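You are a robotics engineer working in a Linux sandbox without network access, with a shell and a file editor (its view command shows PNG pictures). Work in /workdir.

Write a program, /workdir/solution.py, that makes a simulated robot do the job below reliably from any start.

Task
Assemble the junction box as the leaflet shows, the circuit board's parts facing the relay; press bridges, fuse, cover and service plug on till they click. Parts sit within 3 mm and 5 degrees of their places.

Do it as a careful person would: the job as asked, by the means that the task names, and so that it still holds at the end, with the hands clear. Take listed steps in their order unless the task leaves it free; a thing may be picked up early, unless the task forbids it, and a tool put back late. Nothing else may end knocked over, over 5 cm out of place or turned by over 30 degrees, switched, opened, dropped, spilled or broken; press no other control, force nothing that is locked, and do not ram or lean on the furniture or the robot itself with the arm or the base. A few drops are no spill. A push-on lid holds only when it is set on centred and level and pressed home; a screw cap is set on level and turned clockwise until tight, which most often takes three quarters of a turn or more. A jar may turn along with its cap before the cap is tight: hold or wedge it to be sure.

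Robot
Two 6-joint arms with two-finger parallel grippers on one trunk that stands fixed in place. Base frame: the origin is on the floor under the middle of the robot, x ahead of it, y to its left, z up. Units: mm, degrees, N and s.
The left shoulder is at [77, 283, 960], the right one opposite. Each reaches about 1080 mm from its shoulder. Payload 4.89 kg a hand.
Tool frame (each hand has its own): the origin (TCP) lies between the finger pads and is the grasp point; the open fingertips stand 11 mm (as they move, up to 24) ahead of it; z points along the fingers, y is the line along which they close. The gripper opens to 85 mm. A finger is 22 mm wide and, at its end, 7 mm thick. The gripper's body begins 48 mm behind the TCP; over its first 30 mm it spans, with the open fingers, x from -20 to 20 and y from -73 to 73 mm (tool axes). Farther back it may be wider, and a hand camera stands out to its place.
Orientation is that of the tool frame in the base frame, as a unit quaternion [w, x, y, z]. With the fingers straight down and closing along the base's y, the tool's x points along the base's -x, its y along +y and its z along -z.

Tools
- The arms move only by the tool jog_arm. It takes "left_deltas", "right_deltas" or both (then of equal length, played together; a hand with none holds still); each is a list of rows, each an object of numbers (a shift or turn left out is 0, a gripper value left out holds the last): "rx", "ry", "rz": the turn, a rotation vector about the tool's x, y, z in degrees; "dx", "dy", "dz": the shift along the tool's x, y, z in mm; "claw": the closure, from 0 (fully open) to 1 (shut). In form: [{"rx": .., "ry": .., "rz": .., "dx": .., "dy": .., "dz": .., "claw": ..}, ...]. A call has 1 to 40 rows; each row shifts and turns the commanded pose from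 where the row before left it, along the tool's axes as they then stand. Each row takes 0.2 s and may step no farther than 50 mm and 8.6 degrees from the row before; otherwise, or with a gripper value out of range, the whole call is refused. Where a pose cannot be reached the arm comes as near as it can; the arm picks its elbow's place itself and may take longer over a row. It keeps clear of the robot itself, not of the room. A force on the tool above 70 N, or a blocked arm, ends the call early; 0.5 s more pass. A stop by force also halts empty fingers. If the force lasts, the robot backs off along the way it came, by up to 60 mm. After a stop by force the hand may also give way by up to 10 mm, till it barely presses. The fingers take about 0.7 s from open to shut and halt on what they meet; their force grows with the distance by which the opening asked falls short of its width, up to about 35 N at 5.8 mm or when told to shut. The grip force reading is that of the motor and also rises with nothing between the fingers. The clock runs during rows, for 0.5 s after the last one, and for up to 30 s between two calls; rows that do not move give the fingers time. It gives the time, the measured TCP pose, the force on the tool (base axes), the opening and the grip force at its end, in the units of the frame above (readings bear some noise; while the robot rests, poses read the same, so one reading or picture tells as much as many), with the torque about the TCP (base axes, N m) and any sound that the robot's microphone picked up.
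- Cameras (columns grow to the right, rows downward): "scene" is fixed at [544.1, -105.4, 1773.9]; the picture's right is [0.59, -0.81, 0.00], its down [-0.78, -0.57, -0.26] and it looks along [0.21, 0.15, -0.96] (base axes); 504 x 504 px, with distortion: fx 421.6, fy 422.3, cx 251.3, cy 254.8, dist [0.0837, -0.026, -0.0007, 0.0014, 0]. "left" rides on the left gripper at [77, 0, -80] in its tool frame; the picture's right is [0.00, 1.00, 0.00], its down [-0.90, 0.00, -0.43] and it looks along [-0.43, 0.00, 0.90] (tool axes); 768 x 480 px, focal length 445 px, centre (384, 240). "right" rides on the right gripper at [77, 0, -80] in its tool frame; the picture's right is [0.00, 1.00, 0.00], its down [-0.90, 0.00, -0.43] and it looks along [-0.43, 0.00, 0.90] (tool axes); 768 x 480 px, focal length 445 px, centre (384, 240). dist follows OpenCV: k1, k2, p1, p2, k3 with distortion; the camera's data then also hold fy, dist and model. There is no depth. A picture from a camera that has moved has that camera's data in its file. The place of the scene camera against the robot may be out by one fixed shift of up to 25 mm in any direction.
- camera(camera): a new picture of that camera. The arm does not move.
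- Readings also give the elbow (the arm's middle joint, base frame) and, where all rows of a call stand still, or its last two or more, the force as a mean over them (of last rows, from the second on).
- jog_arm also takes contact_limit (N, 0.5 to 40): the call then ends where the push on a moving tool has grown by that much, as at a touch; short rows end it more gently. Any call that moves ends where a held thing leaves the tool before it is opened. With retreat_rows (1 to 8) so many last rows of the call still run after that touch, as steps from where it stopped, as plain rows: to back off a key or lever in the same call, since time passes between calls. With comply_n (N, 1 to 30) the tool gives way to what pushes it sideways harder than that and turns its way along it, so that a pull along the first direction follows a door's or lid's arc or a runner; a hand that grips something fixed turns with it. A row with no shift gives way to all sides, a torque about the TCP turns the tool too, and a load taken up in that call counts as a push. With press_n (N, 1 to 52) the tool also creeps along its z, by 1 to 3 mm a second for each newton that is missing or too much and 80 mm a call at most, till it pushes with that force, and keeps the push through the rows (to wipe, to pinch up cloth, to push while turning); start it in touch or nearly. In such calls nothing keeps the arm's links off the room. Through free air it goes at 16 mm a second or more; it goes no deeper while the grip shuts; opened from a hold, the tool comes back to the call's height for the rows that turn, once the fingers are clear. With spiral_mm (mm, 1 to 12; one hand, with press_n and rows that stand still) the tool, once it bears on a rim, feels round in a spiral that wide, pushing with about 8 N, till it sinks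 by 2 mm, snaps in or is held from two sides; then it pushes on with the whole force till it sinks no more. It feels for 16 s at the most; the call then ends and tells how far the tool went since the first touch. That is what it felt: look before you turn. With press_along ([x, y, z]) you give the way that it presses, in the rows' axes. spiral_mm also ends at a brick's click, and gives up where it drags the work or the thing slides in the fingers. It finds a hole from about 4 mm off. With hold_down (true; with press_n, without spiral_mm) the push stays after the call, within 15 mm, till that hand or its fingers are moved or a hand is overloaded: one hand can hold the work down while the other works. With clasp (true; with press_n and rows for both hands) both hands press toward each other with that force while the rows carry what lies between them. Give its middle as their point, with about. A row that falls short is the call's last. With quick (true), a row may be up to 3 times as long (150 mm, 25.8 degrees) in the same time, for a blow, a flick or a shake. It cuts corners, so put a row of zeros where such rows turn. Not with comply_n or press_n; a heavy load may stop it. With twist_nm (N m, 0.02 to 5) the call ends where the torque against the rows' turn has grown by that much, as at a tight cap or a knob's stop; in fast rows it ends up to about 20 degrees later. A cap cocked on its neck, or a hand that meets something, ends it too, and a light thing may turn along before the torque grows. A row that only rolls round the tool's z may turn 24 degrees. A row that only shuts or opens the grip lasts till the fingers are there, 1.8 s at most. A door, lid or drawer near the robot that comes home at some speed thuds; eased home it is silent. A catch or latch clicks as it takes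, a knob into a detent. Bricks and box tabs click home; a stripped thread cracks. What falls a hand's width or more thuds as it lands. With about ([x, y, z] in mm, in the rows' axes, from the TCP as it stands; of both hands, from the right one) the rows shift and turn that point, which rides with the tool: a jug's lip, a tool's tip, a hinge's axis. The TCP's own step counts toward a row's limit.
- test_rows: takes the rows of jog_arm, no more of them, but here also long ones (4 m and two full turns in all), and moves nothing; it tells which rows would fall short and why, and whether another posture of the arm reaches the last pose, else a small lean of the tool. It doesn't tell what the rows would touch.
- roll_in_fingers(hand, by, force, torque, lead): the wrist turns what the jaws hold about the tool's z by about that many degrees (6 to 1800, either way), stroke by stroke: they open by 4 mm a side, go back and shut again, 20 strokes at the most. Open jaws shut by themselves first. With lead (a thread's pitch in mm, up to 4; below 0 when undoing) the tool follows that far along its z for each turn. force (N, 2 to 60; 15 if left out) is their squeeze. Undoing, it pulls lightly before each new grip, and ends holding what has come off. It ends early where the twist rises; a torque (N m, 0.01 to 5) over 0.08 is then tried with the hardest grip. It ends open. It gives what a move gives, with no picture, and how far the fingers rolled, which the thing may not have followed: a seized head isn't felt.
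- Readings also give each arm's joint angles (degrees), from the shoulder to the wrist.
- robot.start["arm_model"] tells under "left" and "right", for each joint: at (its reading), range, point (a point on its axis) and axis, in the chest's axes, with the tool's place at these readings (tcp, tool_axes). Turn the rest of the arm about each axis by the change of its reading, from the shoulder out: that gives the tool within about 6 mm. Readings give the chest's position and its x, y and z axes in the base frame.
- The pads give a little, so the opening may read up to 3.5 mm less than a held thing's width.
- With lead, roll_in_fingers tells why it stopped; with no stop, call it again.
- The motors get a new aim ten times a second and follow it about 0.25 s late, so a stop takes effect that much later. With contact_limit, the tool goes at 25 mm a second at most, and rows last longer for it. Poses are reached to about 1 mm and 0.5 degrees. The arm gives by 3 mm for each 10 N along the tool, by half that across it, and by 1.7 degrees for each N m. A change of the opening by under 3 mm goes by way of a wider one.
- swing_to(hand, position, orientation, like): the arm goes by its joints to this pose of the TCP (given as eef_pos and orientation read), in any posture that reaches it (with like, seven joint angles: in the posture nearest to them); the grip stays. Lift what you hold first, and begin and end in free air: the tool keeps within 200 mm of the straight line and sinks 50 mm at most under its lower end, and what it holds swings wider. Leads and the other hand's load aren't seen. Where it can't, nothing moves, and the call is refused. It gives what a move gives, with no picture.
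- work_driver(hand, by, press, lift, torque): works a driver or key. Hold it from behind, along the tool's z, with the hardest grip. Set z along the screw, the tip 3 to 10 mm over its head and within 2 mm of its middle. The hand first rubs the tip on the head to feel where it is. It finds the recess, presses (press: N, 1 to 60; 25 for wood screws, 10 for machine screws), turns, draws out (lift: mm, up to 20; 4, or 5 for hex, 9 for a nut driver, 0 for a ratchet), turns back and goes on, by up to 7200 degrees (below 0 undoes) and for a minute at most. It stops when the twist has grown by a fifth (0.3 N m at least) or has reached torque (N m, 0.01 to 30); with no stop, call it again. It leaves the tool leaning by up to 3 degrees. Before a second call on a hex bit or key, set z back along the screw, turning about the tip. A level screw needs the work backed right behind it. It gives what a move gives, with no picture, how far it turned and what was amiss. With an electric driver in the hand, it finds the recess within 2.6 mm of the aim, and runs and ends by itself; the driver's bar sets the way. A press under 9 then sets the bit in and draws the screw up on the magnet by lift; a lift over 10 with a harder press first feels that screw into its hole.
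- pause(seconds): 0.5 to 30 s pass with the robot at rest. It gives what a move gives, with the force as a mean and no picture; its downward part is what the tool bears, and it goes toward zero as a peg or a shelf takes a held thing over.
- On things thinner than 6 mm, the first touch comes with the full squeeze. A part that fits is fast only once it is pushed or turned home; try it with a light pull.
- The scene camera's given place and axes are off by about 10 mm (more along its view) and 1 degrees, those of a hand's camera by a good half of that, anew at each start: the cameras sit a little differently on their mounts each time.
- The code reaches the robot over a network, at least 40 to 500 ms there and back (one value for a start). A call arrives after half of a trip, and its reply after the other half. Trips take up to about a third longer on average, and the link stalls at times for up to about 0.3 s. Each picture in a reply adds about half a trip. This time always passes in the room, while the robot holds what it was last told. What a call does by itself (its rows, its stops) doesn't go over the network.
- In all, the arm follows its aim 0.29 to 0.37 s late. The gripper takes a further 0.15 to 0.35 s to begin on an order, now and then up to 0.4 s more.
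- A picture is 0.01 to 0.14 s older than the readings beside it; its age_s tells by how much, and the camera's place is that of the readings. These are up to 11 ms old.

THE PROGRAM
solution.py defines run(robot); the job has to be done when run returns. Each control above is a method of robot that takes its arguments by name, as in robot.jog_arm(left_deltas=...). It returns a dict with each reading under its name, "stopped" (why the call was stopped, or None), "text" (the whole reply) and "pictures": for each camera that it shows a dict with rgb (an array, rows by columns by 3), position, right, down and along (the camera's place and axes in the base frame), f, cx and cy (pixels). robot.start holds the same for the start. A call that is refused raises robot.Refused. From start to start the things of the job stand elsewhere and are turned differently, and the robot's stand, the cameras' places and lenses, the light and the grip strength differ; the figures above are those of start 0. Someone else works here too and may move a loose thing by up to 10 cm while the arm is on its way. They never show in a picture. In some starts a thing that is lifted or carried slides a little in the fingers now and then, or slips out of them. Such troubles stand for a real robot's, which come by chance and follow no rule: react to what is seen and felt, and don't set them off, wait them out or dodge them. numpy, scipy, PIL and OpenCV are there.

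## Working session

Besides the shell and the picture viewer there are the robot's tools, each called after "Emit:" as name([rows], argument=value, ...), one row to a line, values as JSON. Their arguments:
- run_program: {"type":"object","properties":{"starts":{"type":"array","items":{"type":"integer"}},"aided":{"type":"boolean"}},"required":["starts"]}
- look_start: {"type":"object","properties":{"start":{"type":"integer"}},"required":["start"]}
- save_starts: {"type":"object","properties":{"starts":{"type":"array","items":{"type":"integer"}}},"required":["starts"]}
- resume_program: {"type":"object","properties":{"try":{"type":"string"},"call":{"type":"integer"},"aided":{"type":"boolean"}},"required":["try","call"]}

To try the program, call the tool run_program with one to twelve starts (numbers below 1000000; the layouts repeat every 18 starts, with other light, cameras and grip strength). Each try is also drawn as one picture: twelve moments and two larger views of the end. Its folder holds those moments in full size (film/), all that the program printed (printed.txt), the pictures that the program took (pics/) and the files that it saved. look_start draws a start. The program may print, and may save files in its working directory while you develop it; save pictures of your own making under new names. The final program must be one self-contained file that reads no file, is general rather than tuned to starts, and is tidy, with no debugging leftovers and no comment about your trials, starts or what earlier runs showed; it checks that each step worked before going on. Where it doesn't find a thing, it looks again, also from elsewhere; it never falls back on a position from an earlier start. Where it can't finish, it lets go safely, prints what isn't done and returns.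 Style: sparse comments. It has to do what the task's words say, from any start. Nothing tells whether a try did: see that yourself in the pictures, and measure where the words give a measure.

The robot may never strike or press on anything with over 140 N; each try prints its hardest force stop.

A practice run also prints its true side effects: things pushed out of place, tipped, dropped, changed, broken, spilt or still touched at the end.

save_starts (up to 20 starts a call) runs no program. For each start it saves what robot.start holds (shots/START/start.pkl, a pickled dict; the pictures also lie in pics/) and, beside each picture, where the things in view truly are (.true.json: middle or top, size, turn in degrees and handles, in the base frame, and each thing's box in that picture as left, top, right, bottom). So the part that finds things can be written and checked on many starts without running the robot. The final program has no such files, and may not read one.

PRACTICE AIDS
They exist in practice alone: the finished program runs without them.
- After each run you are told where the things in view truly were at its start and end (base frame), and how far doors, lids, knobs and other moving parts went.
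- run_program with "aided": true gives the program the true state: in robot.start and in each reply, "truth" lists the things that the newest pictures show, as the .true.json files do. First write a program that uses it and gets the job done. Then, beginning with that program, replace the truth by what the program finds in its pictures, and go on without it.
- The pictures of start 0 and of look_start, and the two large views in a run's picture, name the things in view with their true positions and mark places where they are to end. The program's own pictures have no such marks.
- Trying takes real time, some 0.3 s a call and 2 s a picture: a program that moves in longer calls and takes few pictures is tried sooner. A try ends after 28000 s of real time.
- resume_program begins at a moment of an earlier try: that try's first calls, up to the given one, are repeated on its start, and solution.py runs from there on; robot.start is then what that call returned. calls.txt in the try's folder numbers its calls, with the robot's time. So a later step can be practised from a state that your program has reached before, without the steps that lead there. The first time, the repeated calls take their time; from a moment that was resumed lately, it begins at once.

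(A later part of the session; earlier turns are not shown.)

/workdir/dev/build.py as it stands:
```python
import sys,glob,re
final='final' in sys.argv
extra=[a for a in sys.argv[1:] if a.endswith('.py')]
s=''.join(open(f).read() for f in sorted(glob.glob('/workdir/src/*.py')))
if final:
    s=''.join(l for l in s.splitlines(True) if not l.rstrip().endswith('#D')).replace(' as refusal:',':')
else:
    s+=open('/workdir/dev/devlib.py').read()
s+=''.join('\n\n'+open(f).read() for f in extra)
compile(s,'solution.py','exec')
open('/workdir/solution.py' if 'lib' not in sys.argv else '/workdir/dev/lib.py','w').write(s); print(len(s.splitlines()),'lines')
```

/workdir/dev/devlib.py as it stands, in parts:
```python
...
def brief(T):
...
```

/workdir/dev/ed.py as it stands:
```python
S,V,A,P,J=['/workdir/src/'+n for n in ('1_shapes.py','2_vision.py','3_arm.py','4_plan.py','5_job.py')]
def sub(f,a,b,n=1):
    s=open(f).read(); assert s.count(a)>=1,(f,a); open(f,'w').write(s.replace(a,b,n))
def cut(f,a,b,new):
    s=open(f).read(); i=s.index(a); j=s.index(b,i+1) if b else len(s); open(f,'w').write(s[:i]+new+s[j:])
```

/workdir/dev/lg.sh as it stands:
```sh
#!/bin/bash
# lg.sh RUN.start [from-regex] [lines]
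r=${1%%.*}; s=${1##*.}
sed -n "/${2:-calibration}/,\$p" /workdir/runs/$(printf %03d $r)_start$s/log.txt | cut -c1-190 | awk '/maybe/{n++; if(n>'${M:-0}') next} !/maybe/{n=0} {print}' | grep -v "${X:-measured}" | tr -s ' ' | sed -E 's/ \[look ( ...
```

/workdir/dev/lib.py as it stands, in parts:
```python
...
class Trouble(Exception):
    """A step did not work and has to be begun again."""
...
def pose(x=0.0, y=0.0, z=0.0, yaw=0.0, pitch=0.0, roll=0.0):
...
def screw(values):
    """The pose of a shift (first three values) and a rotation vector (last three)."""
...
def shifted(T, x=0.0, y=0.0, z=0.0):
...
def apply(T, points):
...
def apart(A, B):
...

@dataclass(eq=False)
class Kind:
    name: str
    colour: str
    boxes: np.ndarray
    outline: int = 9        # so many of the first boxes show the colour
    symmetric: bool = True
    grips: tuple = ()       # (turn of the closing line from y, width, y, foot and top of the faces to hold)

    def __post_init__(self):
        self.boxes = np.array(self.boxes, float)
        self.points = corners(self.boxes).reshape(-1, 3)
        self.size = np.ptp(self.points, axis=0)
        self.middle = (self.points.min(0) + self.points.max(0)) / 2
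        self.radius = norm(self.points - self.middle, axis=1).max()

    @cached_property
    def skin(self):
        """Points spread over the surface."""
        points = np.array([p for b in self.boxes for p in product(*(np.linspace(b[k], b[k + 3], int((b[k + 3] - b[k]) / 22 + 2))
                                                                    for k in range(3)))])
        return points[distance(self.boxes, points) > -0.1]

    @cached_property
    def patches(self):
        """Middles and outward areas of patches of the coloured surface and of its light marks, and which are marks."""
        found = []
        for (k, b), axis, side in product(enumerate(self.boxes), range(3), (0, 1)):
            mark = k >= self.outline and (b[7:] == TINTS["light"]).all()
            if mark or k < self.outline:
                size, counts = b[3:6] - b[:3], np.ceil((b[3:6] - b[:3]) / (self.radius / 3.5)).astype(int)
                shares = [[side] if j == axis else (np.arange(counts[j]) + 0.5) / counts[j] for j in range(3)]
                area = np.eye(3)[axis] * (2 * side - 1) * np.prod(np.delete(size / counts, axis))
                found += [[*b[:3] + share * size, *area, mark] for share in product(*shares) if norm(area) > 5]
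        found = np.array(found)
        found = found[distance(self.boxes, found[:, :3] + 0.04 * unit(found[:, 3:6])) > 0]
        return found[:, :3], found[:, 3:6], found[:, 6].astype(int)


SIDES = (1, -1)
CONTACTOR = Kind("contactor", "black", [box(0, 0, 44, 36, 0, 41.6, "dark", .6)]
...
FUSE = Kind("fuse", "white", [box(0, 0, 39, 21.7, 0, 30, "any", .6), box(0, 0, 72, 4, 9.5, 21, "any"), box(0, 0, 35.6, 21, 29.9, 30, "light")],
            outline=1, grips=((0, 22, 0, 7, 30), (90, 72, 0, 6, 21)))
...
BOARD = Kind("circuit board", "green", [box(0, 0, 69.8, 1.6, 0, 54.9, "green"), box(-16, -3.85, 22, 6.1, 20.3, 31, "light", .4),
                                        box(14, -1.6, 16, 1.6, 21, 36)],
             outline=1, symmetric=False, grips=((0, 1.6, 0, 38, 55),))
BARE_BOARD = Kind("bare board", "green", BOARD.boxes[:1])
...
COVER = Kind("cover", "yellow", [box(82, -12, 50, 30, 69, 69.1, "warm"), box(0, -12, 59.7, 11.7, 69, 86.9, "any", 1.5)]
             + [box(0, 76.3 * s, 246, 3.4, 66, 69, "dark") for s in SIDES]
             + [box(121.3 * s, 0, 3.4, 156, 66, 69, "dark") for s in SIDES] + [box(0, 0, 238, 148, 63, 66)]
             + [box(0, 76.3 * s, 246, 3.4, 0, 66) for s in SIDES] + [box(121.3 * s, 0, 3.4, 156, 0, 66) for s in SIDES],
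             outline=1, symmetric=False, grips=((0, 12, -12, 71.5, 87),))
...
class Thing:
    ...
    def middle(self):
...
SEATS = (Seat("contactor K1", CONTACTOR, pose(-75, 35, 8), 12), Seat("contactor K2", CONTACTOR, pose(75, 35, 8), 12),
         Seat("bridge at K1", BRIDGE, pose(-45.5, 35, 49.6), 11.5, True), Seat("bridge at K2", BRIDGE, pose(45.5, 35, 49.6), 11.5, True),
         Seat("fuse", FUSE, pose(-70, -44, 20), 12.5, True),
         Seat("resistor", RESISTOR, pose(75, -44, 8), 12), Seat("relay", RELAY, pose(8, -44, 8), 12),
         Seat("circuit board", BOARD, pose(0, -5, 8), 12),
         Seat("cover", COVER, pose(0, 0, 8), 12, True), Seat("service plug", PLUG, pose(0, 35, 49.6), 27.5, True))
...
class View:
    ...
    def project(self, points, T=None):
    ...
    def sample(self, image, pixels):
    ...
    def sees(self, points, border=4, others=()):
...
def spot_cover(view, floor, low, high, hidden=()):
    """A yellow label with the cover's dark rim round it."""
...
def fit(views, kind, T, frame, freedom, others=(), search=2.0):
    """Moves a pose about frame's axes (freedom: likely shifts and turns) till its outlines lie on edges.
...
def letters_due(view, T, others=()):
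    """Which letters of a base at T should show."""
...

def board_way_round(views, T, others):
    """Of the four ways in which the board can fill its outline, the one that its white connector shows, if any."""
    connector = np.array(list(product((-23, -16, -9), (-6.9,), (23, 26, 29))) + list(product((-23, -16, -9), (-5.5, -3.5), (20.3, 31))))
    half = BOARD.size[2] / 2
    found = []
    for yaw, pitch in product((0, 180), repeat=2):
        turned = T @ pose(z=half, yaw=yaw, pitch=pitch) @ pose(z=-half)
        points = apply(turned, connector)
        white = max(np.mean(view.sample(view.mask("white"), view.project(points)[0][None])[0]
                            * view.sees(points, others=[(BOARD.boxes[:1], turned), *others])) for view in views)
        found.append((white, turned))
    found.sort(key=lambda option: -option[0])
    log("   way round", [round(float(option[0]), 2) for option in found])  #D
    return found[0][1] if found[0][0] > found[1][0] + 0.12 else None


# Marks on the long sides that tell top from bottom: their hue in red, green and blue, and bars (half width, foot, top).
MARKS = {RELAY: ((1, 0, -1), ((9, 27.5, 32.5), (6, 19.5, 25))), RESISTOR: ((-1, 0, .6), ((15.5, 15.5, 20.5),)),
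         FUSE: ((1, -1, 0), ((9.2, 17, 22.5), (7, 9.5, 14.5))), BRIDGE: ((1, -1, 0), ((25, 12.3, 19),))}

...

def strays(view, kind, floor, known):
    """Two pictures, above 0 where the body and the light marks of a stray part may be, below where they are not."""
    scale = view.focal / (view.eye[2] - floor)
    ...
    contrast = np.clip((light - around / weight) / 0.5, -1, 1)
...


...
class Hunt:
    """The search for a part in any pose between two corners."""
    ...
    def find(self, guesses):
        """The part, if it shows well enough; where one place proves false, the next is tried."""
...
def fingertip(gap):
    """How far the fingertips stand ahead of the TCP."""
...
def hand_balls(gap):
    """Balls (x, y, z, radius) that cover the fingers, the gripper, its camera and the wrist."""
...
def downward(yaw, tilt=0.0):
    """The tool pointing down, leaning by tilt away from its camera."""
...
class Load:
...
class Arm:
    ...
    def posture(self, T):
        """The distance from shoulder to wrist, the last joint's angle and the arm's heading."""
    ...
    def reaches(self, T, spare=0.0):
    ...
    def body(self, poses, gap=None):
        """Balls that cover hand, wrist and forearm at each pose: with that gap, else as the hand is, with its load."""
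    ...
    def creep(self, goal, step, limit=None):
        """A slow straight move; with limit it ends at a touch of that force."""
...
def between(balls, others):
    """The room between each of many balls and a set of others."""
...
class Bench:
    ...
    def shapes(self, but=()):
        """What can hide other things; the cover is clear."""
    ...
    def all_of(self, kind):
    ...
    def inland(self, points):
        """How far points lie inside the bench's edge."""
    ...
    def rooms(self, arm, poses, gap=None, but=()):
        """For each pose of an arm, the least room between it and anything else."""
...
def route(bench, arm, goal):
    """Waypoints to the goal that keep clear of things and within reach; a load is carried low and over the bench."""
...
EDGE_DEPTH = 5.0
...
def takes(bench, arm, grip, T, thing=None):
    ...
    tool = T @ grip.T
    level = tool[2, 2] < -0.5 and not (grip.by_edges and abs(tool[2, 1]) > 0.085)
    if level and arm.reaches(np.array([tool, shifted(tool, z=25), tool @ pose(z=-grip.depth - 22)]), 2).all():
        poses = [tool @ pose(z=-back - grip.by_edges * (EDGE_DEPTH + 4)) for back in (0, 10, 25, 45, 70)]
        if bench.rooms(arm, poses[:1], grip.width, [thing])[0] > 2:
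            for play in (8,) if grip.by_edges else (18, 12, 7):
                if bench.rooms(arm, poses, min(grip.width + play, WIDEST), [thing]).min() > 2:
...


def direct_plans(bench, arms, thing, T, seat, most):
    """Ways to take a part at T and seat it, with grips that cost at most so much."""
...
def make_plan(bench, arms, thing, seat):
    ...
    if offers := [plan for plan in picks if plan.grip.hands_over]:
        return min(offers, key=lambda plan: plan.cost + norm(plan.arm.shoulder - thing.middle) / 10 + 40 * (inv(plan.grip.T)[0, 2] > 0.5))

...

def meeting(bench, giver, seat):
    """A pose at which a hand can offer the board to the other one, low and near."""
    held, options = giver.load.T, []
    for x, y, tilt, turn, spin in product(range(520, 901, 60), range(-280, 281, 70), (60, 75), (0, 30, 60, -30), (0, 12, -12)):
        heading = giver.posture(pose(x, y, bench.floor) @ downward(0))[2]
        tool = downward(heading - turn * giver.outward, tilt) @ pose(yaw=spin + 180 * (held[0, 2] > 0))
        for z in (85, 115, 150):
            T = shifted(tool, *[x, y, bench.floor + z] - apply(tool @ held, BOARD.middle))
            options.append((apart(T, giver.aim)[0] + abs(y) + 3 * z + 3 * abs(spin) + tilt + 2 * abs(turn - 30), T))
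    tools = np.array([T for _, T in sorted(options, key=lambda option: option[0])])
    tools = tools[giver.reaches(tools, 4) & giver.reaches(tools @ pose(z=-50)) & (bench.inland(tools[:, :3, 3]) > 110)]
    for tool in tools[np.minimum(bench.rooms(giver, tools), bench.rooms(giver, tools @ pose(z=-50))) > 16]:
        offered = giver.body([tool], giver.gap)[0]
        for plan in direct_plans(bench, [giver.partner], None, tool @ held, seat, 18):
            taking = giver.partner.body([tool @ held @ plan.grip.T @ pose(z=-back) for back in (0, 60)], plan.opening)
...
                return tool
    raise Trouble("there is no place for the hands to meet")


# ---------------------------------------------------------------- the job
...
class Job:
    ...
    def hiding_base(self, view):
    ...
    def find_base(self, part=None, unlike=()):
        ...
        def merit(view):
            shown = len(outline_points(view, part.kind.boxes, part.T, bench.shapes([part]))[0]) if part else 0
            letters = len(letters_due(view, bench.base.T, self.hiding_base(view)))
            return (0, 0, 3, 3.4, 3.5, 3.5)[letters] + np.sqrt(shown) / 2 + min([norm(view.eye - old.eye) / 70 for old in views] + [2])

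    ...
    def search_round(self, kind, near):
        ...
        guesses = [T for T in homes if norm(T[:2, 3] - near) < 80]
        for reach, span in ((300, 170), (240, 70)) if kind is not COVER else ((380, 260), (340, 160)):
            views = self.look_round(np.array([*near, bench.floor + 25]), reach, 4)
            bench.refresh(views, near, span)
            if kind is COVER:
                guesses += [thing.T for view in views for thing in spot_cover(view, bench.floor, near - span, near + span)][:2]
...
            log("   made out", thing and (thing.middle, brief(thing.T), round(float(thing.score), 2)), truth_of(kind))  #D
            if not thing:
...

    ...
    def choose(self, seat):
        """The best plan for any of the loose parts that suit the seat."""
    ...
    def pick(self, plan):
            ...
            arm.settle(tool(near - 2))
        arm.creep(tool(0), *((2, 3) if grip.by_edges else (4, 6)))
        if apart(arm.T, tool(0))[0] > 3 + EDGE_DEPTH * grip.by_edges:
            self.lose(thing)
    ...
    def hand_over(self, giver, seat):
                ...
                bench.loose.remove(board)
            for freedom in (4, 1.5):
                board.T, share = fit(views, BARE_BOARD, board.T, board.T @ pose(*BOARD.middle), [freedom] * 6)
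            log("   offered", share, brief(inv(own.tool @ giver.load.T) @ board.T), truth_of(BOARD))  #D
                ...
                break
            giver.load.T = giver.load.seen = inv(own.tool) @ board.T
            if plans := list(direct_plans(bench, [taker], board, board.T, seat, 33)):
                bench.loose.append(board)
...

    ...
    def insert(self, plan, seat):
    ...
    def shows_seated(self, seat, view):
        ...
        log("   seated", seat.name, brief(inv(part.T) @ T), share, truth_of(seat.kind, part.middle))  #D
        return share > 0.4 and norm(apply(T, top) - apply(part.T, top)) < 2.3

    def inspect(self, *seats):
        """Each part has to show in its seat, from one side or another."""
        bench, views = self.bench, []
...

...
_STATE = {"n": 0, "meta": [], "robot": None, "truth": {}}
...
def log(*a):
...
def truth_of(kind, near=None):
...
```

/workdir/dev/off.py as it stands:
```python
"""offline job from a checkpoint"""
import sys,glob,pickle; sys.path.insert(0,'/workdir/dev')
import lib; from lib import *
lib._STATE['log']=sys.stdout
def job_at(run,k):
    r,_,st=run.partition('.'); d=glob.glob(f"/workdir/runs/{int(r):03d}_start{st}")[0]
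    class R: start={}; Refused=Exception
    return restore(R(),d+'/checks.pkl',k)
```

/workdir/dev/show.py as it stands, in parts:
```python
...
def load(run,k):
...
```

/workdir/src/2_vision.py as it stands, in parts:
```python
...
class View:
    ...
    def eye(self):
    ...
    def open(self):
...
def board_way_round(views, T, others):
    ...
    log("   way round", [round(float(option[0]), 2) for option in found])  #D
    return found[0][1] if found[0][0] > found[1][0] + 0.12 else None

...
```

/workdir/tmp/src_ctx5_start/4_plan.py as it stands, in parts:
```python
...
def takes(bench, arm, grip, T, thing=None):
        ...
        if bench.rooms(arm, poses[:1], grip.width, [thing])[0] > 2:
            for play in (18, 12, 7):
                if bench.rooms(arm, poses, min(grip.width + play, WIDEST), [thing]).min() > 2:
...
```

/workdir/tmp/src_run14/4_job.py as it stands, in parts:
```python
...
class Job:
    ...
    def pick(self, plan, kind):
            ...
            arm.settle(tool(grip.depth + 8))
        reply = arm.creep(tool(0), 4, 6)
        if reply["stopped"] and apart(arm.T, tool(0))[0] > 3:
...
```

```bash
cd /workdir; X='hover\|hold 0\|base \[\|measured\|way round' dev/lg.sh 23.5 "." 70 | cut -c1-170
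```

```text
#0 V0 touch True gap 77.1 tip z 0.24 tilt [0.3 0.4] F [0.1 0.2 1. ] grip 0.3
#1  to 72 gap 72.2 tip z 0.18 tilt [0.1 0.2] F [ 0.3 -0.5 3.1] grip 1.3
 to 68 gap 69.0 tip z 0.25 tilt [0.3 0.5] F [-1.4 1.7 9. ] grip 3.4
 to 64 gap 61.5 tip z 1.42 tilt [0.1 1.1] F [-3.1 0.7 2.8] grip 2.5
#2 #3 #4 #5 #6  made out (array([561.89, 120.28, 743.03]), array([568.2, 147. , 746. , -12.3, 8.6, 89.8]), 0.93) TRUE [([562.0, 120.0, 743.0], -12.0, 90)]
#7 V1 touch True gap 77.6 tip z 0.2 tilt [0.2 0.3] F [ 0. -0.7 0.5] grip 0.3
#8 pressed gap 77.6 tip z 0.0 tilt [0.1 0.1] F [-1.5 0.3 7.3] grip 3.5
 to 72 gap 72.1 tip z 0.15 tilt [0. 0.2] F [0. 0. 0.1] grip 0.1
 to 68 gap 69.1 tip z 0.87 tilt [-0. 0.6] F [-0.4 -0.2 5.9] grip 1.8
 to 64 gap 65.0 tip z 0.88 tilt [0.1 0.8] F [-0.6 0.3 7.3] grip 4.3
#9 #10 #11 #12 #13  made out (array([565.88, 119.44, 743.14]), array([572. , 146.2, 746.1, -11.9, 8.5, 89.9]), 0.94) TRUE [([566.0, 119.0, 743.0], -12.0, 90)]
#14 V2 touch True gap 77.1 tip z 0.14 tilt [0.4 0.3] F [ 0.2 -0.7 0.5] grip 0.5
#15  to 72 gap 72.6 tip z 0.2 tilt [0.1 0.4] F [-0.8 0.4 4.8] grip 1.6
 to 68 gap 68.9 tip z 0.42 tilt [-0. 0.7] F [0.4 0.2 1.8] grip 0.5
 to 64 gap 64.0 tip z 1.42 tilt [0.4 0.8] F [-1.4 0.4 3.3] grip 1.6
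#16 #17 #18 #19 #20  made out (array([567.03, 119.08, 743.27]), array([573.2, 145.8, 746.3, -12. , 8.6, 90.1]), 0.94) TRUE [([568.0, 119.0, 743.0], -12.0, 90)]
```

```bash
cd /workdir; grep -h "way round" runs/01[5-9]*/log.txt runs/02[01]*/log.txt | awk '{print $3 $4}' | tr '\n' ' '; PYTHONPATH=dev python3 - <<'E'
from ed import *
cut(P,"@dataclass(eq=False)\nclass Grip:","@dataclass\nclass Plan:",'''@dataclass(eq=False)
class Grip:
    T: np.ndarray           # the tool's pose on the part
    width: float
    cost: float
    depth: float            # how far the fingertips pass the part's nearest point
    rest: np.ndarray        # how the part is set down from this grip
    hands_over: bool = False

    def balls(self, play=0.0):
        """The hand, in the part's frame."""
        balls = hand_balls(self.width + play)
        return np.c_[apply(self.T, balls[:, :3]), balls[:, 3]]


@cache
def grips(kind):
    found = []

    def add(frame, tilt, width, past, cost, lands=0):
        """The fingers close along the frame's y; the face that lies at the tilt lands is on top when the part is set down."""
        for turned in (frame, frame @ pose(yaw=180)):
            T, rest = turned @ downward(0, tilt) @ pose(z=past - fingertip(width)), pose(pitch=lands) @ inv(turned)
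            rest = np.eye(4) if rest[2, 2] > 0.9 else shifted(rest, z=-apply(rest, kind.points)[:, 2].min())
            grip = Grip(T, width, cost, fingertip(width) - apply(inv(T), kind.points)[:, 2].min(), rest)
            low = (apply(rest, grip.balls()[:, :3])[:, 2] - grip.balls()[:, 3]).min()
            grip.rest = shifted(rest, z=max(2.5 - low, 0))
            if low > (-12 if kind is BOARD else 2):
                found.append(grip)

    for (rank, (turn, width, y, foot, top)), tilt in product(enumerate(kind.grips), range(-56, 57, 8)):
        tip = foot + 11 * abs(np.sin(np.radians(tilt)))
        for x in (0, 16, -16) if kind is BOARD else (0,):
            add(pose(x, y, (tip + top) / 2, turn), tilt, width, (top - tip) / 2 / np.cos(np.radians(tilt)), abs(tilt) + 2 * (tilt < 0) + 25 * rank + abs(x))
    if kind is BOARD:
        # For a board that lies flat: by its connector, or by two edges where they are raised; or by any edge that stands up.
        (length, _, height), tops = kind.size, [grip.balls(18) for grip in found if grip.cost < 35]
        for z in (20, 25):
            add(pose(-16, -0.8, z, 90), 90, 22, -1.3, 80 + z, 90)
        for side, lean, past, way in product(SIDES, (0, 20, -20), (6, 3.5), (0, 1, -1)):
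            cost = 122 + abs(lean) / 2 - 2 * past
            add(pose(0, 0, height / 2 + 12 * way, 90), 90 * side + lean, length, past, cost + 8 * abs(way), 90 * side)
            add(pose(20 * way, 0, height / 2, pitch=90) @ pose(yaw=90), 90 * side + lean, height, past, cost + 10, 90 * side)
        for pitch, edge in ((90, length), (-90, length), (180, height)):
            add(pose(z=height / 2, pitch=pitch) @ pose(z=edge / 2), 0, 1.6, 15, 150)
        for grip in found:
            grip.hands_over = grip.width > 10 and sum(between(top, grip.balls()).min() > 7 for top in tops) > 3
    elif kind is not COVER:
        # For a part on its side or on its head: grips that turn it a quarter upward, and ones that only move it into the open.
        for axis, side, past in product((0, 1), SIDES, (7, 3, 0, -2.5)):
            if past > 0 or axis or kind is not FUSE:
                for tilt, lands, cost in ((45, 0, 75), (57, 0, 79), (135, 90, 105), (147, 90, 109), (90, 90, 150), (110, 90, 170), (170, 180, 160)):
                    add(pose(*kind.middle, 90 - 90 * axis), side * tilt, kind.size[axis], past, cost - 3 * past, side * lands)
        for turn, tilt, past in product(range(0, 360, 90), (0, 20, -20), (7, 3, -2.5)):
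            add(pose(*kind.middle, turn, roll=90), tilt, kind.size[2], past, 145 + abs(tilt) - 3 * past)
    return sorted(found, key=lambda grip: grip.cost)


''')
cut(P,"    level = tool[2, 2] < -0.5","        if bench.rooms(arm, poses[:1]",'''    if tool[2, 2] < -0.5 and arm.reaches(np.array([tool, shifted(tool, z=25), tool @ pose(z=-grip.depth - 22)]), 2).all():
        poses = [tool @ pose(z=-back) for back in (0, 10, 25, 45, 70)]
''')
sub(P,"for play in (8,) if grip.by_edges else (18, 12, 7):","for play in (18, 12, 7):")
sub(P," + 40 * (inv(plan.grip.T)[0, 2] > 0.5))"," - 5 * plan.grip.T[2, 0] ** 2 + 20 * plan.grip.T[2, 0])".replace(" - 5 * plan.grip.T[2, 0] ** 2",""))
cut(P,"def meeting(",None,'''def meeting(bench, giver, seat):
    """A pose at which a hand can offer the board to the other one, low and near and not over the base."""
    held, options = giver.load.T, []
    side = np.sign(held[2, 1])
    for x, y, lean, turn, spin in product(range(520, 901, 60), range(-350, 351, 70), (30, 15), (0, 30, 60, -30), (0, 15, -15)):
        heading = giver.posture(pose(x, y, bench.floor) @ downward(0))[2] - turn * giver.outward
        for z in (85, 115, 150):
            T = pose(x, y, bench.floor + z, heading - 90 * side, roll=-lean * side) @ pose(pitch=spin) @ pose(*-BOARD.middle) @ inv(held)
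            over_base = max(200 - norm(bench.base.middle[:2] - [x, y]), 0)
            options.append((apart(T, giver.aim)[0] + abs(y) / 2 + 3 * z + 3 * abs(spin) - lean + 2 * abs(turn - 30) + 2 * over_base, T))
    tools = np.array([T for _, T in sorted(options, key=lambda option: option[0])])
    tools = tools[giver.reaches(tools, 4) & giver.reaches(tools @ pose(z=-50)) & (bench.inland(tools[:, :3, 3]) > 110)]
    for tool in tools[np.minimum(bench.rooms(giver, tools), bench.rooms(giver, tools @ pose(z=-50))) > 16]:
        offered = giver.body([tool], giver.gap)[0]
        for plan in direct_plans(bench, [giver.partner], None, tool @ held, seat, 35):
            taking = giver.partner.body([tool @ held @ plan.grip.T @ pose(z=-back) for back in (0, 30, 60)], plan.opening)
            if between(taking.reshape(-1, 4), offered).min() > 6:
                return tool
    raise Trouble("there is no place for the hands to meet")
''')
sub(J,"direct_plans(bench, [taker], board, board.T, seat, 33)","direct_plans(bench, [taker], board, board.T, seat, 45)")
sub(J,"arm.creep(tool(0), *((2, 3) if grip.by_edges else (4, 6)))","arm.creep(tool(0), 4, 6)")
sub(J," > 3 + EDGE_DEPTH * grip.by_edges:"," > 3:")
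sub(V,"found[1][0] + 0.12","found[1][0] + 0.18")
E
python3 dev/build.py lib; export OMP_NUM_THREADS=1; python3 - <<'E'
import sys,time; sys.path.insert(0,'/workdir/dev')
from off import *
print(Counter((g.width.__round__(),g.hands_over) for g in grips(BOARD)))
for k,flip in ((19,0),(21,0),(21,1)):
    job=job_at('21.5',k); bench=job.bench; seat=SEATS[7]
    if flip: bench.all_of(BOARD)[0].T=pose(560,150,bench.floor+.8,-12,0,-90)
    p=job.choose(seat); giver=p.arm; bench.loose.remove(p.thing)
    print(giver.side,p.grip.cost,p.grip.width,p.opening,brief(p.thing.T@p.grip.T),brief(p.grip.T),p.staged)
    giver.load=Load(BOARD,inv(p.grip.T),inv(p.grip.T),70,85,5); giver.readings[giver.side+'_finger_gap']=p.grip.width; giver.aim=shifted(p.thing.T@p.grip.T,z=25)
    t=time.time(); M=meeting(bench,giver,seat); print('  ',brief(M),brief(M@giver.load.T),time.time()-t,[brief(w)[:3] for w in route(bench,giver,M)])
E
CH=1 python3 dev/resume.py 21.5 21
```

```text
[1.0,0.0, [1.0,0.0, [1.0,0.0, [1.0,0.0, [1.0,0.0, [1.0,0.0, [0.0,0.0, [0.0,0.0, [0.0,0.0, [0.0,0.0, 2070 lines
Counter({(2, False): 96, (70, np.True_): 64, (55, np.True_): 48, (55, np.False_): 24, (70, np.False_): 8, (22, np.True_): 4})
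left 120.0 69.8 85.0 [799.2 180.4 761.4  77.8   2.2 180. ] [  0.    9.6  30.9  90.   70.  180. ] None
   [877.9 -60.9 835.   79.2  38.  163.5] [885.1 -53.3 804.3  -0.4 -13.   30.9] 5.16604471206665 [array([807.4, 155. , 822.4]), array([824. , 104.2, 822.4]), array([865.5, -22.8, 798.4]), array([877.9, -60.9, 835. ])]
left 100 22 40 [ 549.9  130.7  772.5   77.9    0.1 -171.4] [-16.   24.3  20.  -90.   90.    0. ] None
   [ 673.  -123.2  832.9  117.9   60.   180. ] [ 692.4 -125.5  803.5   27.9    0.    30. ] 1.1930272579193115 [array([620.3, -14.4, 832.9]), array([ 673. , -123.2,  832.9])]
left 100 22 40 [ 548.5  172.9  767.4 -102.     0.  -180. ] [-16.  -25.9  20.   90.   90.    0. ] None
   [ 631.   237.   830.7  142.6   60.  -180. ] [ 631.2  216.7  800.4 -127.4    0.   -30. ] 1.2136600017547607 [array([631. , 237. , 830.7])]
2135 lines
021_start5 circuit board call 469<sys>:0: UserWarning: Gimbal lock detected. Setting third angle to zero since it is not possible to uniquely determine all angles.
```

```bash
cd /workdir; PYTHONPATH=dev python3 - <<'E'
from ed import *
sub(P,'''        for z in (20, 25):
            add(pose(-16, -0.8, z, 90), 90, 22, -1.3, 80 + z, 90)
''','''        for z in (20, 25):
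            add(pose(-16, -0.8, z, roll=90) @ pose(yaw=90), 0, 22, -1.3, 80 + z)
''')
E
python3 dev/build.py lib; export OMP_NUM_THREADS=1; python3 - <<'E'
import sys,time; sys.path.insert(0,'/workdir/dev')
from off import *
for k,flip in ((21,0),(21,1)):
    job=job_at('21.5',k); bench=job.bench; seat=SEATS[7]
    if flip: bench.all_of(BOARD)[0].T=pose(560,150,bench.floor+.8,-12,0,-90)
    p=job.choose(seat); giver=p.arm; bench.loose.remove(p.thing)
    print(giver.side,p.grip.cost,p.grip.width,p.opening,brief(p.thing.T@p.grip.T),p.grip.T[:3,3],p.staged)
    giver.load=Load(BOARD,inv(p.grip.T),inv(p.grip.T),70,85,5); giver.readings[giver.side+'_finger_gap']=p.grip.width; giver.aim=shifted(p.thing.T@p.grip.T,z=25)
    t=time.time(); M=meeting(bench,giver,seat); print('  ',brief(M),brief(M@giver.load.T),time.time()-t,[brief(w)[:3] for w in route(bench,giver,M)])
E
CH=1 python3 dev/resume.py 21.5 21
```

```text
2070 lines
left 125.0 54.9 72.9 [ 543.3  124.5  765.2  167.8   -8.6 -179.9] [-20.    16.31  27.45] None
   [ 674.5 -134.5  835.4 -152.1    0.  -120. ] [ 692.4 -125.5  803.5   27.9    0.    30. ] 1.5527560710906982 [array([612. , -11.2, 826.2]), array([ 674.5, -134.5,  835.4])]
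left 100 22 40 [ 548.5  172.9  767.4 -102.     0.  -180. ] [-16.  -25.9  20. ] None
   [631.  237.  830.7 142.6  60.  180. ] [ 631.2  216.7  800.4 -127.4    0.   -30. ] 1.3048515319824219 [array([631. , 237. , 830.7])]
2135 lines
021_start5 circuit board call 469
```

Emit:
resume_program(try="021_start5", call=469, aided=true)

```text
start 5: the program ran to its end; ended at 2469 s after 387 calls; force stops 0; side effects: none; picture: runs/024_start5/film.png
truly, at the start (base frame, mm): junction box base middle [710.0, 45.0, 775.0], turned -93.0 degrees; black contactor middle [562.0, 51.0, 766.0], turned 73.0 degrees; black contactor middle [843.0, 178.0, 766.0], turned -17.0 degrees; blue relay middle [644.0, -225.0, 757.0], turned 124.0 degrees; gold resistor middle [669.0, -304.0, 754.0], turned 176.0 degrees; green circuit board middle [873.0, 302.0, 771.0], turned -103.0 degrees; white fuse middle [563.0, 144.0, 755.0], turned -88.0 degrees; copper bridge middle [560.0, -180.0, 749.0], turned 149.0 degrees; copper bridge middle [564.0, -90.0, 749.0], turned 97.0 degrees; clear cover middle [751.0, 378.0, 783.0], turned -90.0 degrees; orange service plug middle [581.0, 394.0, 765.0], turned -179.0 degrees
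truly, at the end (base frame, mm): junction box base middle [709.0, 46.0, 775.0], turned -94.0 degrees; black contactor middle [748.0, 119.0, 774.0], turned 86.0 degrees; black contactor middle [739.0, -31.0, 774.0], turned -93.0 degrees; blue relay middle [664.0, 40.0, 765.0], turned 87.0 degrees; gold resistor middle [660.0, -25.0, 762.0], turned -93.0 degrees; green circuit board middle [699.0, 47.0, 775.0], turned -94.0 degrees; white fuse middle [669.0, 119.0, 775.0], turned -93.0 degrees; copper bridge middle [741.0, -1.0, 800.0], turned 87.0 degrees; copper bridge middle [746.0, 89.0, 800.0], turned 87.0 degrees; clear cover middle [709.0, 46.0, 792.0], turned -94.0 degrees; orange service plug middle [744.0, 44.0, 815.0], turned 87.0 degrees
Mishap: the circuit board was not handed over
Mishap: dropped on purpose
Mishap: the cover is not where it was
Mishap: the cover is not where it was
Mishap: the cover is not where it was
Mishap: the cover is not where it was
Mishap: the cover is not where it was
Mishap: the circuit board is not in its seat
Mishap: dropped on purpose
The junction box is assembled.
```

```bash
cd /workdir; X='hover\|hold 0\|base \[\|measured\|seated [crbf][oerui][nlsid]' dev/lg.sh 24.5 "circuit" 60 | grep -v "^#[0-9# ]*$" | cut -c1-190
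```

```text
circuit board left grip 125.0 staged [566. 147.7 746. -12.2 8.6 89.9]
#0 #1  gap 54.7 force [ 0.6 0.3 -0.8] off [-0.5 -0.2 0.7 0.1 -0.2 0.1]
#2  lifted None 54.7 [ 0.2 0.1 -0.4]
#3 #4 #5 #6 #7  offered 0.53 [ 0.2 -0.2 -0.2 0.4 0.4 0.1] TRUE [([700.0, -141.0, 825.0], 28.0, 30)]
 way round [0.33, 0.19, 0.17, 0.0]
TROUBLE the circuit board was not handed over
#8  set down [ 0.9 -0.2 -0.5 0. -0.1 -0.1]
#9 #10 #11 #12 #13  made out (array([ 678.13, -139.19, 743.2 ]), array([ 665.6, -114.8, 746.2, 28.1, 8.4, 89.9]), 0.93) TRUE [([679.0, -139.0, 743.0], 28.0, 90)]
 way round [0.0, 0.0, 0.0, 0.0]
circuit board right grip 125.0 staged [ 665.6 -114.8 746.2 28.1 8.4 89.9]
#14 #15  gap 54.9 force [-0.5 -1.1 0.8] off [ 0.3 -0.2 -0.1 0.1 -0.2 -0. ]
#16  lifted None 54.9 [ 0.1 -0.3 0.7]
#17 #18 #19 #20 #21  offered 0.57 [ 0.2 0.5 -0.4 0.3 -0.1 1.1] TRUE [([638.0, -69.0, 825.0], 140.0, 31)]
 way round [1.0, 0.5, 0.04, 0.0]
#22 #23  gap 1.8 force [-0.7 -0.5 0.9] off [-0.4 0.7 0.4 -0. -0.2 0. ]
#24 #25  hold 21.5 0.56 [0.49] TRUE [-0.1 0.2 0.9] tilt 0
 down [ 0.4 -0.1 -1.1 -0. -0.1 0. ] [ 0. -2.7 3.7] 1.8 None
 at wall [ 0.3 -0.6 1. -0. 0.1 -1.4] [ 1. 0. -0.8] True
#26  seated circuit board [-0.1 0.7 0.2 -0.4 0.1 2.5] 0.83 TRUE [ 1. 0.1 -1.1] tilt 2
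#27  seated circuit board [-0.4 0.6 0.2 -0.1 -0.1 2.8] 0.72 TRUE [ 0.9 0.1 -1.1] tilt 2
cover left grip 0 direct [750.4 377.6 740.7 -89.5 0. 0. ]
#28 #29  gap 12.1 force [-1.2 -1.2 0.3] off [-0.6 0. 0.1 0.2 -0.1 0.1]
#30  lifted None 12.1 [ 0.2 0.3 -2.7]
#31 CHAOS cover [-128.8 8.6 93.5 1.4 0.1 -0.1]
TROUBLE dropped on purpose
#32 #33 #34 #35 #36  made out (array([799.56, 101.77, 873.18]), array([ 819.2, 102.2, 834.4, -175.6, 26.8, 1.4]), 0.47) TRUE [([732.0, 185.0, 814.0], -95.0, 15)]
#37 #38 #39 #40  made out (array([727.66, 25.49, 847.75]), array([726.8, 18.9, 804.8, 112.8, 7.6, 4.5]), 0.58) TRUE [([732.0, 185.0, 814.0], -95.0, 15)]
cover right grip 0 staged [726.8 18.9 804.8 112.8 7.6 4.5]
#41 TROUBLE the cover is not where it was
#42 #43 #44 #45 #46  made out (array([795.09, 109.73, 838.46]), array([ 796.5, 112.1, 795.1, -168.4, 2.5, -2.7]), 0.49) TRUE [([732.0, 185.0, 814.0], -95.0, 15)]
#47 #48 #49 #50  made out (array([727.6 , 27.84, 847.59]), array([727.9, 22.2, 804.5, 112.8, 7.1, 2.6]), 0.59) TRUE [([732.0, 185.0, 814.0], -95.0, 15)]
cover right grip 0 staged [727.9 22.2 804.5 112.8 7.1 2.6]
#51 TROUBLE the cover is not where it was
#52 #53 #54 #55 #56  made out (array([793.4 , 92.79, 838.72]), array([ 794.2, 94. , 795.3, -179.7, 1. , -1.5]), 0.49) TRUE [([732.0, 185.0, 814.0], -95.0, 15)]
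#57 #58 #59 #60  made out (array([716.6 , 186.35, 814.05]), array([715.5, 175.2, 772.1, -95.2, -14.9, -0.2]), 0.65) TRUE [([732.0, 185.0, 814.0], -95.0, 15)]
cover left grip 0 staged [715.5 175.2 772.1 -95.2 -14.9 -0.2]
#61 #62 TROUBLE the cover is not where it was
#63 #64 #65 #66 #67  made out (array([783.98, 60.13, 846.82]), array([784.6, 54.7, 803.7, 158.4, 3.4, 6.4]), 0.48) TRUE [([732.0, 185.0, 814.0], -95.0, 15)]
#68 #69 #70 #71  made out (array([722. , 194.76, 832.54]), array([728.2, 193.3, 789.6, -94.8, -1.3, 8.4]), 0.56) TRUE [([732.0, 185.0, 814.0], -95.0, 15)]
cover left grip 0 staged [728.2 193.3 789.6 -94.8 -1.3 8.4]
#72 TROUBLE the cover is not where it was
#73 #74 #75 #76 #77  made out None TRUE [([732.0, 185.0, 814.0], -95.0, 15)]
#78 #79 #80 #81 #82 #83 #84 #85 #86 #87 #88 #89  made out None TRUE [([732.0, 185.0, 814.0], -95.0, 15)]
#90 #91 #92 #93  made out (array([742.91, 190.29, 829.55]), array([754.2, 185.8, 787.8, -91.6, -5.7, 15.2]), 0.55) TRUE [([732.0, 185.0, 814.0], -95.0, 15)]
#94 #95 #96 #97  made out (array([738.42, 197.01, 811.61]), array([732.7, 187.5, 769.6, -93.4, -13.1, -6.8]), 0.43) TRUE [([732.0, 185.0, 814.0], -95.0, 15)]
cover left grip 8 staged [732.7 187.5 769.6 -93.4 -13.1 -6.8]
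#98 TROUBLE the cover is not where it was
#99 #100 #101 #102 #103  made out (array([731.45, 184.88, 814.39]), array([730.3, 173.7, 772.4, -95.3, -15. , -0.2]), 0.46) TRUE [([732.0, 185.0, 814.0], -95.0, 15)]
#104 #105 #106 #107  made out (array([731.42, 184.86, 814.28]), array([730.3, 173.7, 772.3, -95.3, -15. , -0.1]), 0.44) TRUE [([732.0, 185.0, 814.0], -95.0, 15)]
cover left grip 16 staged [730.3 173.7 772.3 -95.3 -15. -0.1]
#108 #109  gap 11.8 force [-0.7 0.2 -0.6] off [ 0.3 -0.3 -0.4 -0.1 -0.1 0.1]
#110  lifted None 11.8 [-0.2 0.3 -1.8]
#111 #112  set down [-0.1 0.4 -0.7 -0.2 -0.1 0.1]
#113  seated circuit board [-0.2 0.8 0.2 -0.9 0.2 8.2] 0.63 TRUE [-1.4 0.1 -1.1] tilt 9
#114  seated circuit board [-0.1 0.3 0. -0.4 -0.1 8.3] 0.64 TRUE [-0.9 -0. -1.1] tilt 9
#115  seated circuit board [-0.4 0.5 -0.1 -0. -0.1 5.8] 0.81 TRUE [-1.1 -0. -1.1] tilt 9
TROUBLE the circuit board is not in its seat
#116 #117 #118 #119 #120  made out (array([697.09, 47.51, 774.8 ]), array([703.2, 47. , 747.9, -93.4, -0.2, 6.5]), 0.76) TRUE [([698.0, 47.0, 775.0], -94.0, 9)]
 way round [0.89, 0.0, 0.0, 0.0]
circuit board right grip 0 direct [703.2 47. 747.9 -93.4 -0.2 6.5]
```

```bash
cd /workdir; python3 dev/show.py 24.5 33 34 35 36 37 38; grep -B9 "made out.*731.42" runs/024_start5/log.txt | grep maybe | cut -c1-120 | head -4;  grep -B9 "made out.*727.66" runs/024_start5/log.txt | grep maybe | cut -c1-120 | head -4
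```

```text
      maybe [736.5 233.7 785. ] [-94.7   0.5  -0.8] share 0.19 cover -0.32 gap 0.0 score -0.0
      maybe [709.9  29.4 842.6] [83.7  6.4 -7.2] share 0.15 cover 0.3 gap 3.79 score 0.23
      maybe [745.6 188.1 824.7] [-95.1  -9.7  -0.3] share 0.25 cover 0.41 gap 1.85 score 0.37
      maybe [791.   75.3 855.4] [165.1  15.6   5.3] share 0.14 cover 0.48 gap 0.37 score 0.37
      maybe [785.7 149.6 779.9] [169.2  -1.3  -0.5] share 0.12 cover -0.26 gap 0.0 score -0.01
      maybe [673.6  34.2 853.2] [84.7  4.5 41.6] share 0.16 cover 0.3 gap 10.16 score 0.18
      maybe [727.7  25.5 847.8] [112.8   7.6   4.5] share 0.11 cover 0.94 gap 0.74 score 0.58
      maybe [791.2 126.7 833. ] [-158.5   -4.4   -3. ] share 0.1 cover 0.85 gap 1.58 score 0.52
```

View /workdir/tmp/a.png

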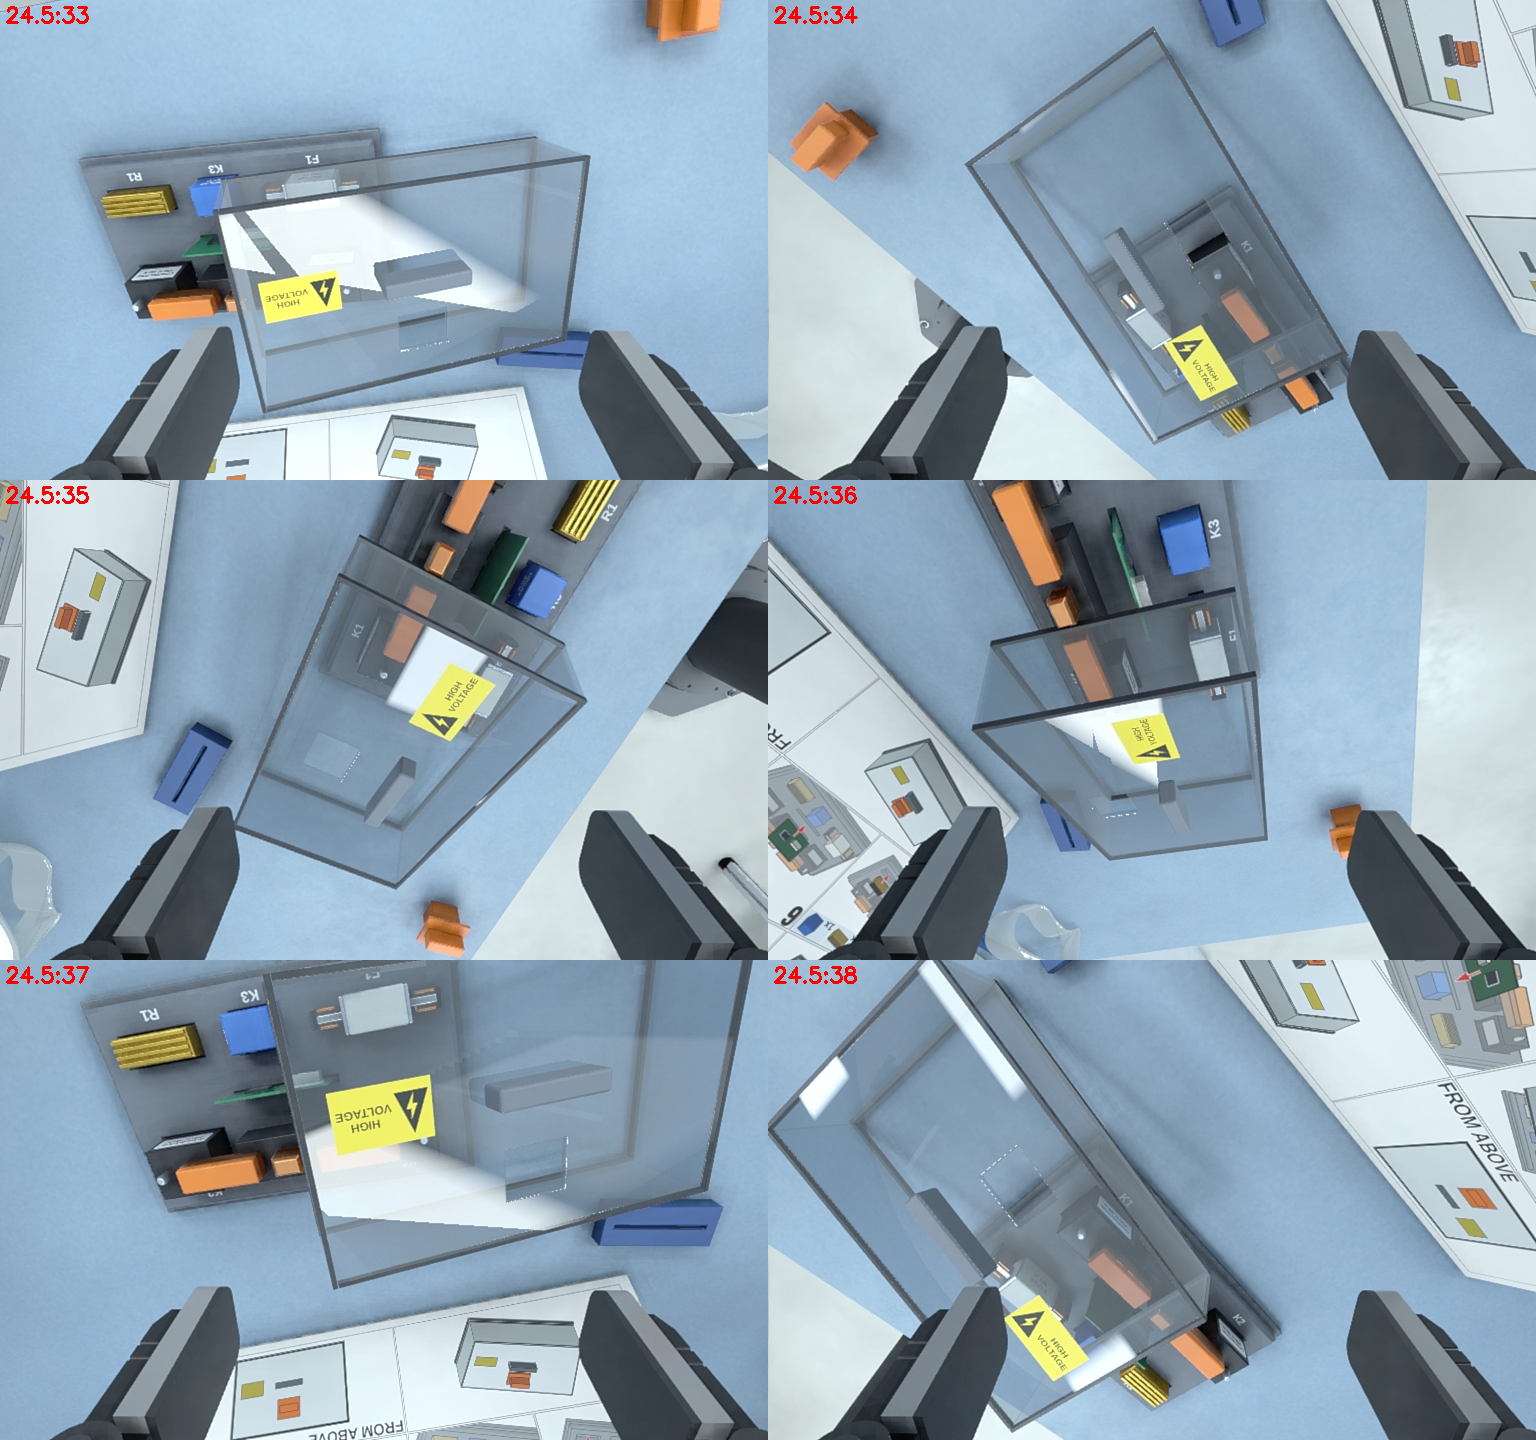

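```bash
cd /workdir; PYTHONPATH=dev python3 - <<'E'
from ed import *
sub(V,'''def strays(view''','''def make_out_cover(views, others):
    """The cover in any attitude, from the corners of its label and then from its rim."""
    label, centre, quads = np.array([[-25.0, -15, 0], [-25, 15, 0], [25, 15, 0], [25, -15, 0]]), pose(82, -12, 69), []
    for view in views:
        mask = cv2.morphologyEx(np.uint8(view.mask("yellow")), cv2.MORPH_OPEN, np.ones((2, 2), np.uint8))
        for hull in map(cv2.convexHull, cv2.findContours(mask, cv2.RETR_EXTERNAL, cv2.CHAIN_APPROX_SIMPLE)[0]):
            quad = cv2.approxPolyDP(hull, 0.04 * cv2.arcLength(hull, True), True)[:, 0] - 0.5
            if len(quad) == 4 and cv2.contourArea(hull) > 500:
                quads.append((view, quad))

    def misses(x, T):
        due = [view.project(apply(T @ screw(x), label))[0] for view, _ in quads]
        return np.ravel([quad - pixels[cdist(quad, pixels).argmin(1)] for (_, quad), pixels in zip(quads, due)])

    poses, found = [], []
    for (view, quad), first in product(quads, range(2)):
        _, turn, shift = cv2.solvePnP(label, (np.roll(quad, first, 0) - view.centre) / view.focal, np.eye(3), None, flags=cv2.SOLVEPNP_SQPNP)
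        T = view.T @ screw(np.r_[shift.ravel(), np.degrees(turn.ravel())])
        result = least_squares(misses, np.zeros(6), args=[T], loss="cauchy", f_scale=3)
        poses.append((result.cost, T @ screw(result.x) @ pose(roll=180 * (T[2, 2] < 0))))
    for (_, T), turn in product(sorted(poses, key=lambda option: option[0])[:2], (0, 180)):
        T = T @ pose(yaw=turn) @ inv(centre)
        for freedom in (1.5, 0.6, 0.3):
            T, share = fit(views, COVER, T, T @ centre, [freedom] * 6, others)
        found.append(Thing(COVER, T, share))
        log("      maybe", brief(T), share)  #D
    return max((thing for thing in found if thing.score > 0.4), key=lambda thing: thing.score, default=None)


def strays(view''')
cut(V,"def board_way_round(","\n\n# Marks on",'''def connector_shown(view, T, others):
    """How much of the white connector of a board at T shows."""
    points = apply(T, [*product((-23, -16, -9), (-6.9,), (23, 26, 29)), *product((-23, -16, -9), (-5.5, -3.5), (20.3, 31))])
    return np.mean(view.sample(view.mask("white"), view.project(points)[0][None])[0] * view.sees(points, others=[(BOARD.boxes[:1], T), *others]))


def board_way_round(views, T, others):
    """Of the four ways in which the board can fill its outline, the one that its connector shows, if any."""
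    half = BOARD.size[2] / 2
    ways = [T @ pose(z=half, yaw=yaw, pitch=pitch) @ pose(z=-half) for yaw, pitch in product((0, 180), repeat=2)]
    shown = [max(connector_shown(view, way, others) for view in views) for way in ways]
    log("   way round", np.array(shown))  #D
    return ways[np.argmax(shown)] if max(shown) > sorted(shown)[-2] + 0.18 else None
''')
sub(J,'''            if kind is COVER:
                guesses += [thing.T for view in views for thing in spot_cover(view, bench.floor, near - span, near + span)][:2]
            thing = Hunt(views, kind, bench, near - span, near + span).find(guesses)
''','''            thing = make_out_cover(views, bench.shapes()) if kind is COVER else Hunt(views, kind, bench, near - span, near + span).find(guesses)
''')
sub(J,"((380, 260), (340, 160))","((430, 260), (400, 200))")
sub(J,"        return share > 0.4 and norm(","        return share > 0.4 and (seat.kind is not BOARD or connector_shown(view, T, self.bench.shapes([part])) > 0.15) and norm(")
cut(J,"        return share > 0.4 and (seat","\n    def inspect",'''        if seat.kind is BOARD and connector_shown(view, T, self.bench.shapes([part])) < 0.15:
            log("   no connector")  #D
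            return False
        return share > 0.4 and norm(apply(T, top) - apply(part.T, top)) < 2.3
''')
sub(J,'''            letters = len(letters_due(view, bench.base.T, self.hiding_base(view)))
            return (0''','''            if part and part.kind is BOARD and (view.eye - part.middle) @ part.T[:3, 1] > -20:
                shown /= 4
            letters = len(letters_due(view, bench.base.T, self.hiding_base(view)))
            return (0''')
cut(J,'''            for freedom in (4, 1.5):
                board.T, share''','''            giver.load.T = giver.load.seen''','''            fingers = own.blockers
            for freedom in (4, 1.5):
                board.T, share = fit(views, BARE_BOARD, board.T, board.T @ pose(*BOARD.middle), [freedom] * 6, fingers)
            log("   offered", share, brief(inv(own.tool @ giver.load.T) @ board.T), truth_of(BOARD))  #D
            if share < 0.4 or not giver.holding:
                break
            if (turned := board_way_round(views, board.T, fingers)) is not None:
                board.T = turned
            board.views = views
''')
E
python3 dev/build.py lib; export OMP_NUM_THREADS=1; python3 - <<'E'
import sys,time; sys.path.insert(0,'/workdir/dev')
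from crop import *
import lib,io; lib._STATE['log']=io.StringIO()
for k in (33,37,43,47,57,68,74,90,94,100):
    V=[load('24.5',j) for j in range(k,k+4)]; t=time.time(); th=make_out_cover(V,[(t.kind.boxes,t.T) for t in V[0].things if t.kind is not COVER])
    print(k,th and (brief(th.T),round(th.score,2)),round(time.time()-t,1))
lib._STATE['log']=sys.stdout
for ks in (range(3,8),range(17,22)):
    V=[load('24.5',j) for j in ks]; own=V[0]; V=[V[0]]+V[-3:]; T=own.tool@own.held.T
    for f in (4,1.5): T,share=fit(V,BARE_BOARD,T,T@pose(*BOARD.middle),[f]*6,own.blockers)
    print(share,[v.meta['side'] for v in V]); board_way_round(V,T,own.blockers)
E
```

```text
2104 lines
33 (array([730.2, 173.7, 772.4, -95.3, -15. ,  -0. ]), 0.92) 18.0
37 (array([730.2, 173.7, 772.3, -95.3, -15. ,  -0.1]), 0.85) 17.4
43 (array([729.7, 173.5, 771.8, -95.3, -15. ,  -0. ]), 0.85) 16.1
47 (array([730. , 173.6, 772.4, -95.3, -15. ,  -0.2]), 0.88) 18.1
57 (array([730. , 173.8, 772.2, -95.3, -15. ,  -0.1]), 0.87) 14.9
68 (array([730.2, 173.6, 772.4, -95.4, -15.1,  -0.1]), 0.91) 15.6
74 (array([730.3, 173.8, 772.4, -95.3, -15.1,  -0. ]), 0.91) 17.8
90 (array([730. , 173.7, 772.2, -95.2, -15. ,  -0.1]), 0.92) 20.8
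94 (array([730.3, 173.9, 772.4, -95.3, -15. ,  -0.1]), 0.82) 18.0
100 (array([730.3, 173.7, 772.4, -95.3, -15. ,  -0.2]), 0.89) 17.8
0.5181347150259067 ['left', 'right', 'right', 'right']
   way round [0. 0. 0. 1.]
0.3871951219512195 ['right', 'left', 'left', 'left']
   way round [0. 0. 0. 0.]
```

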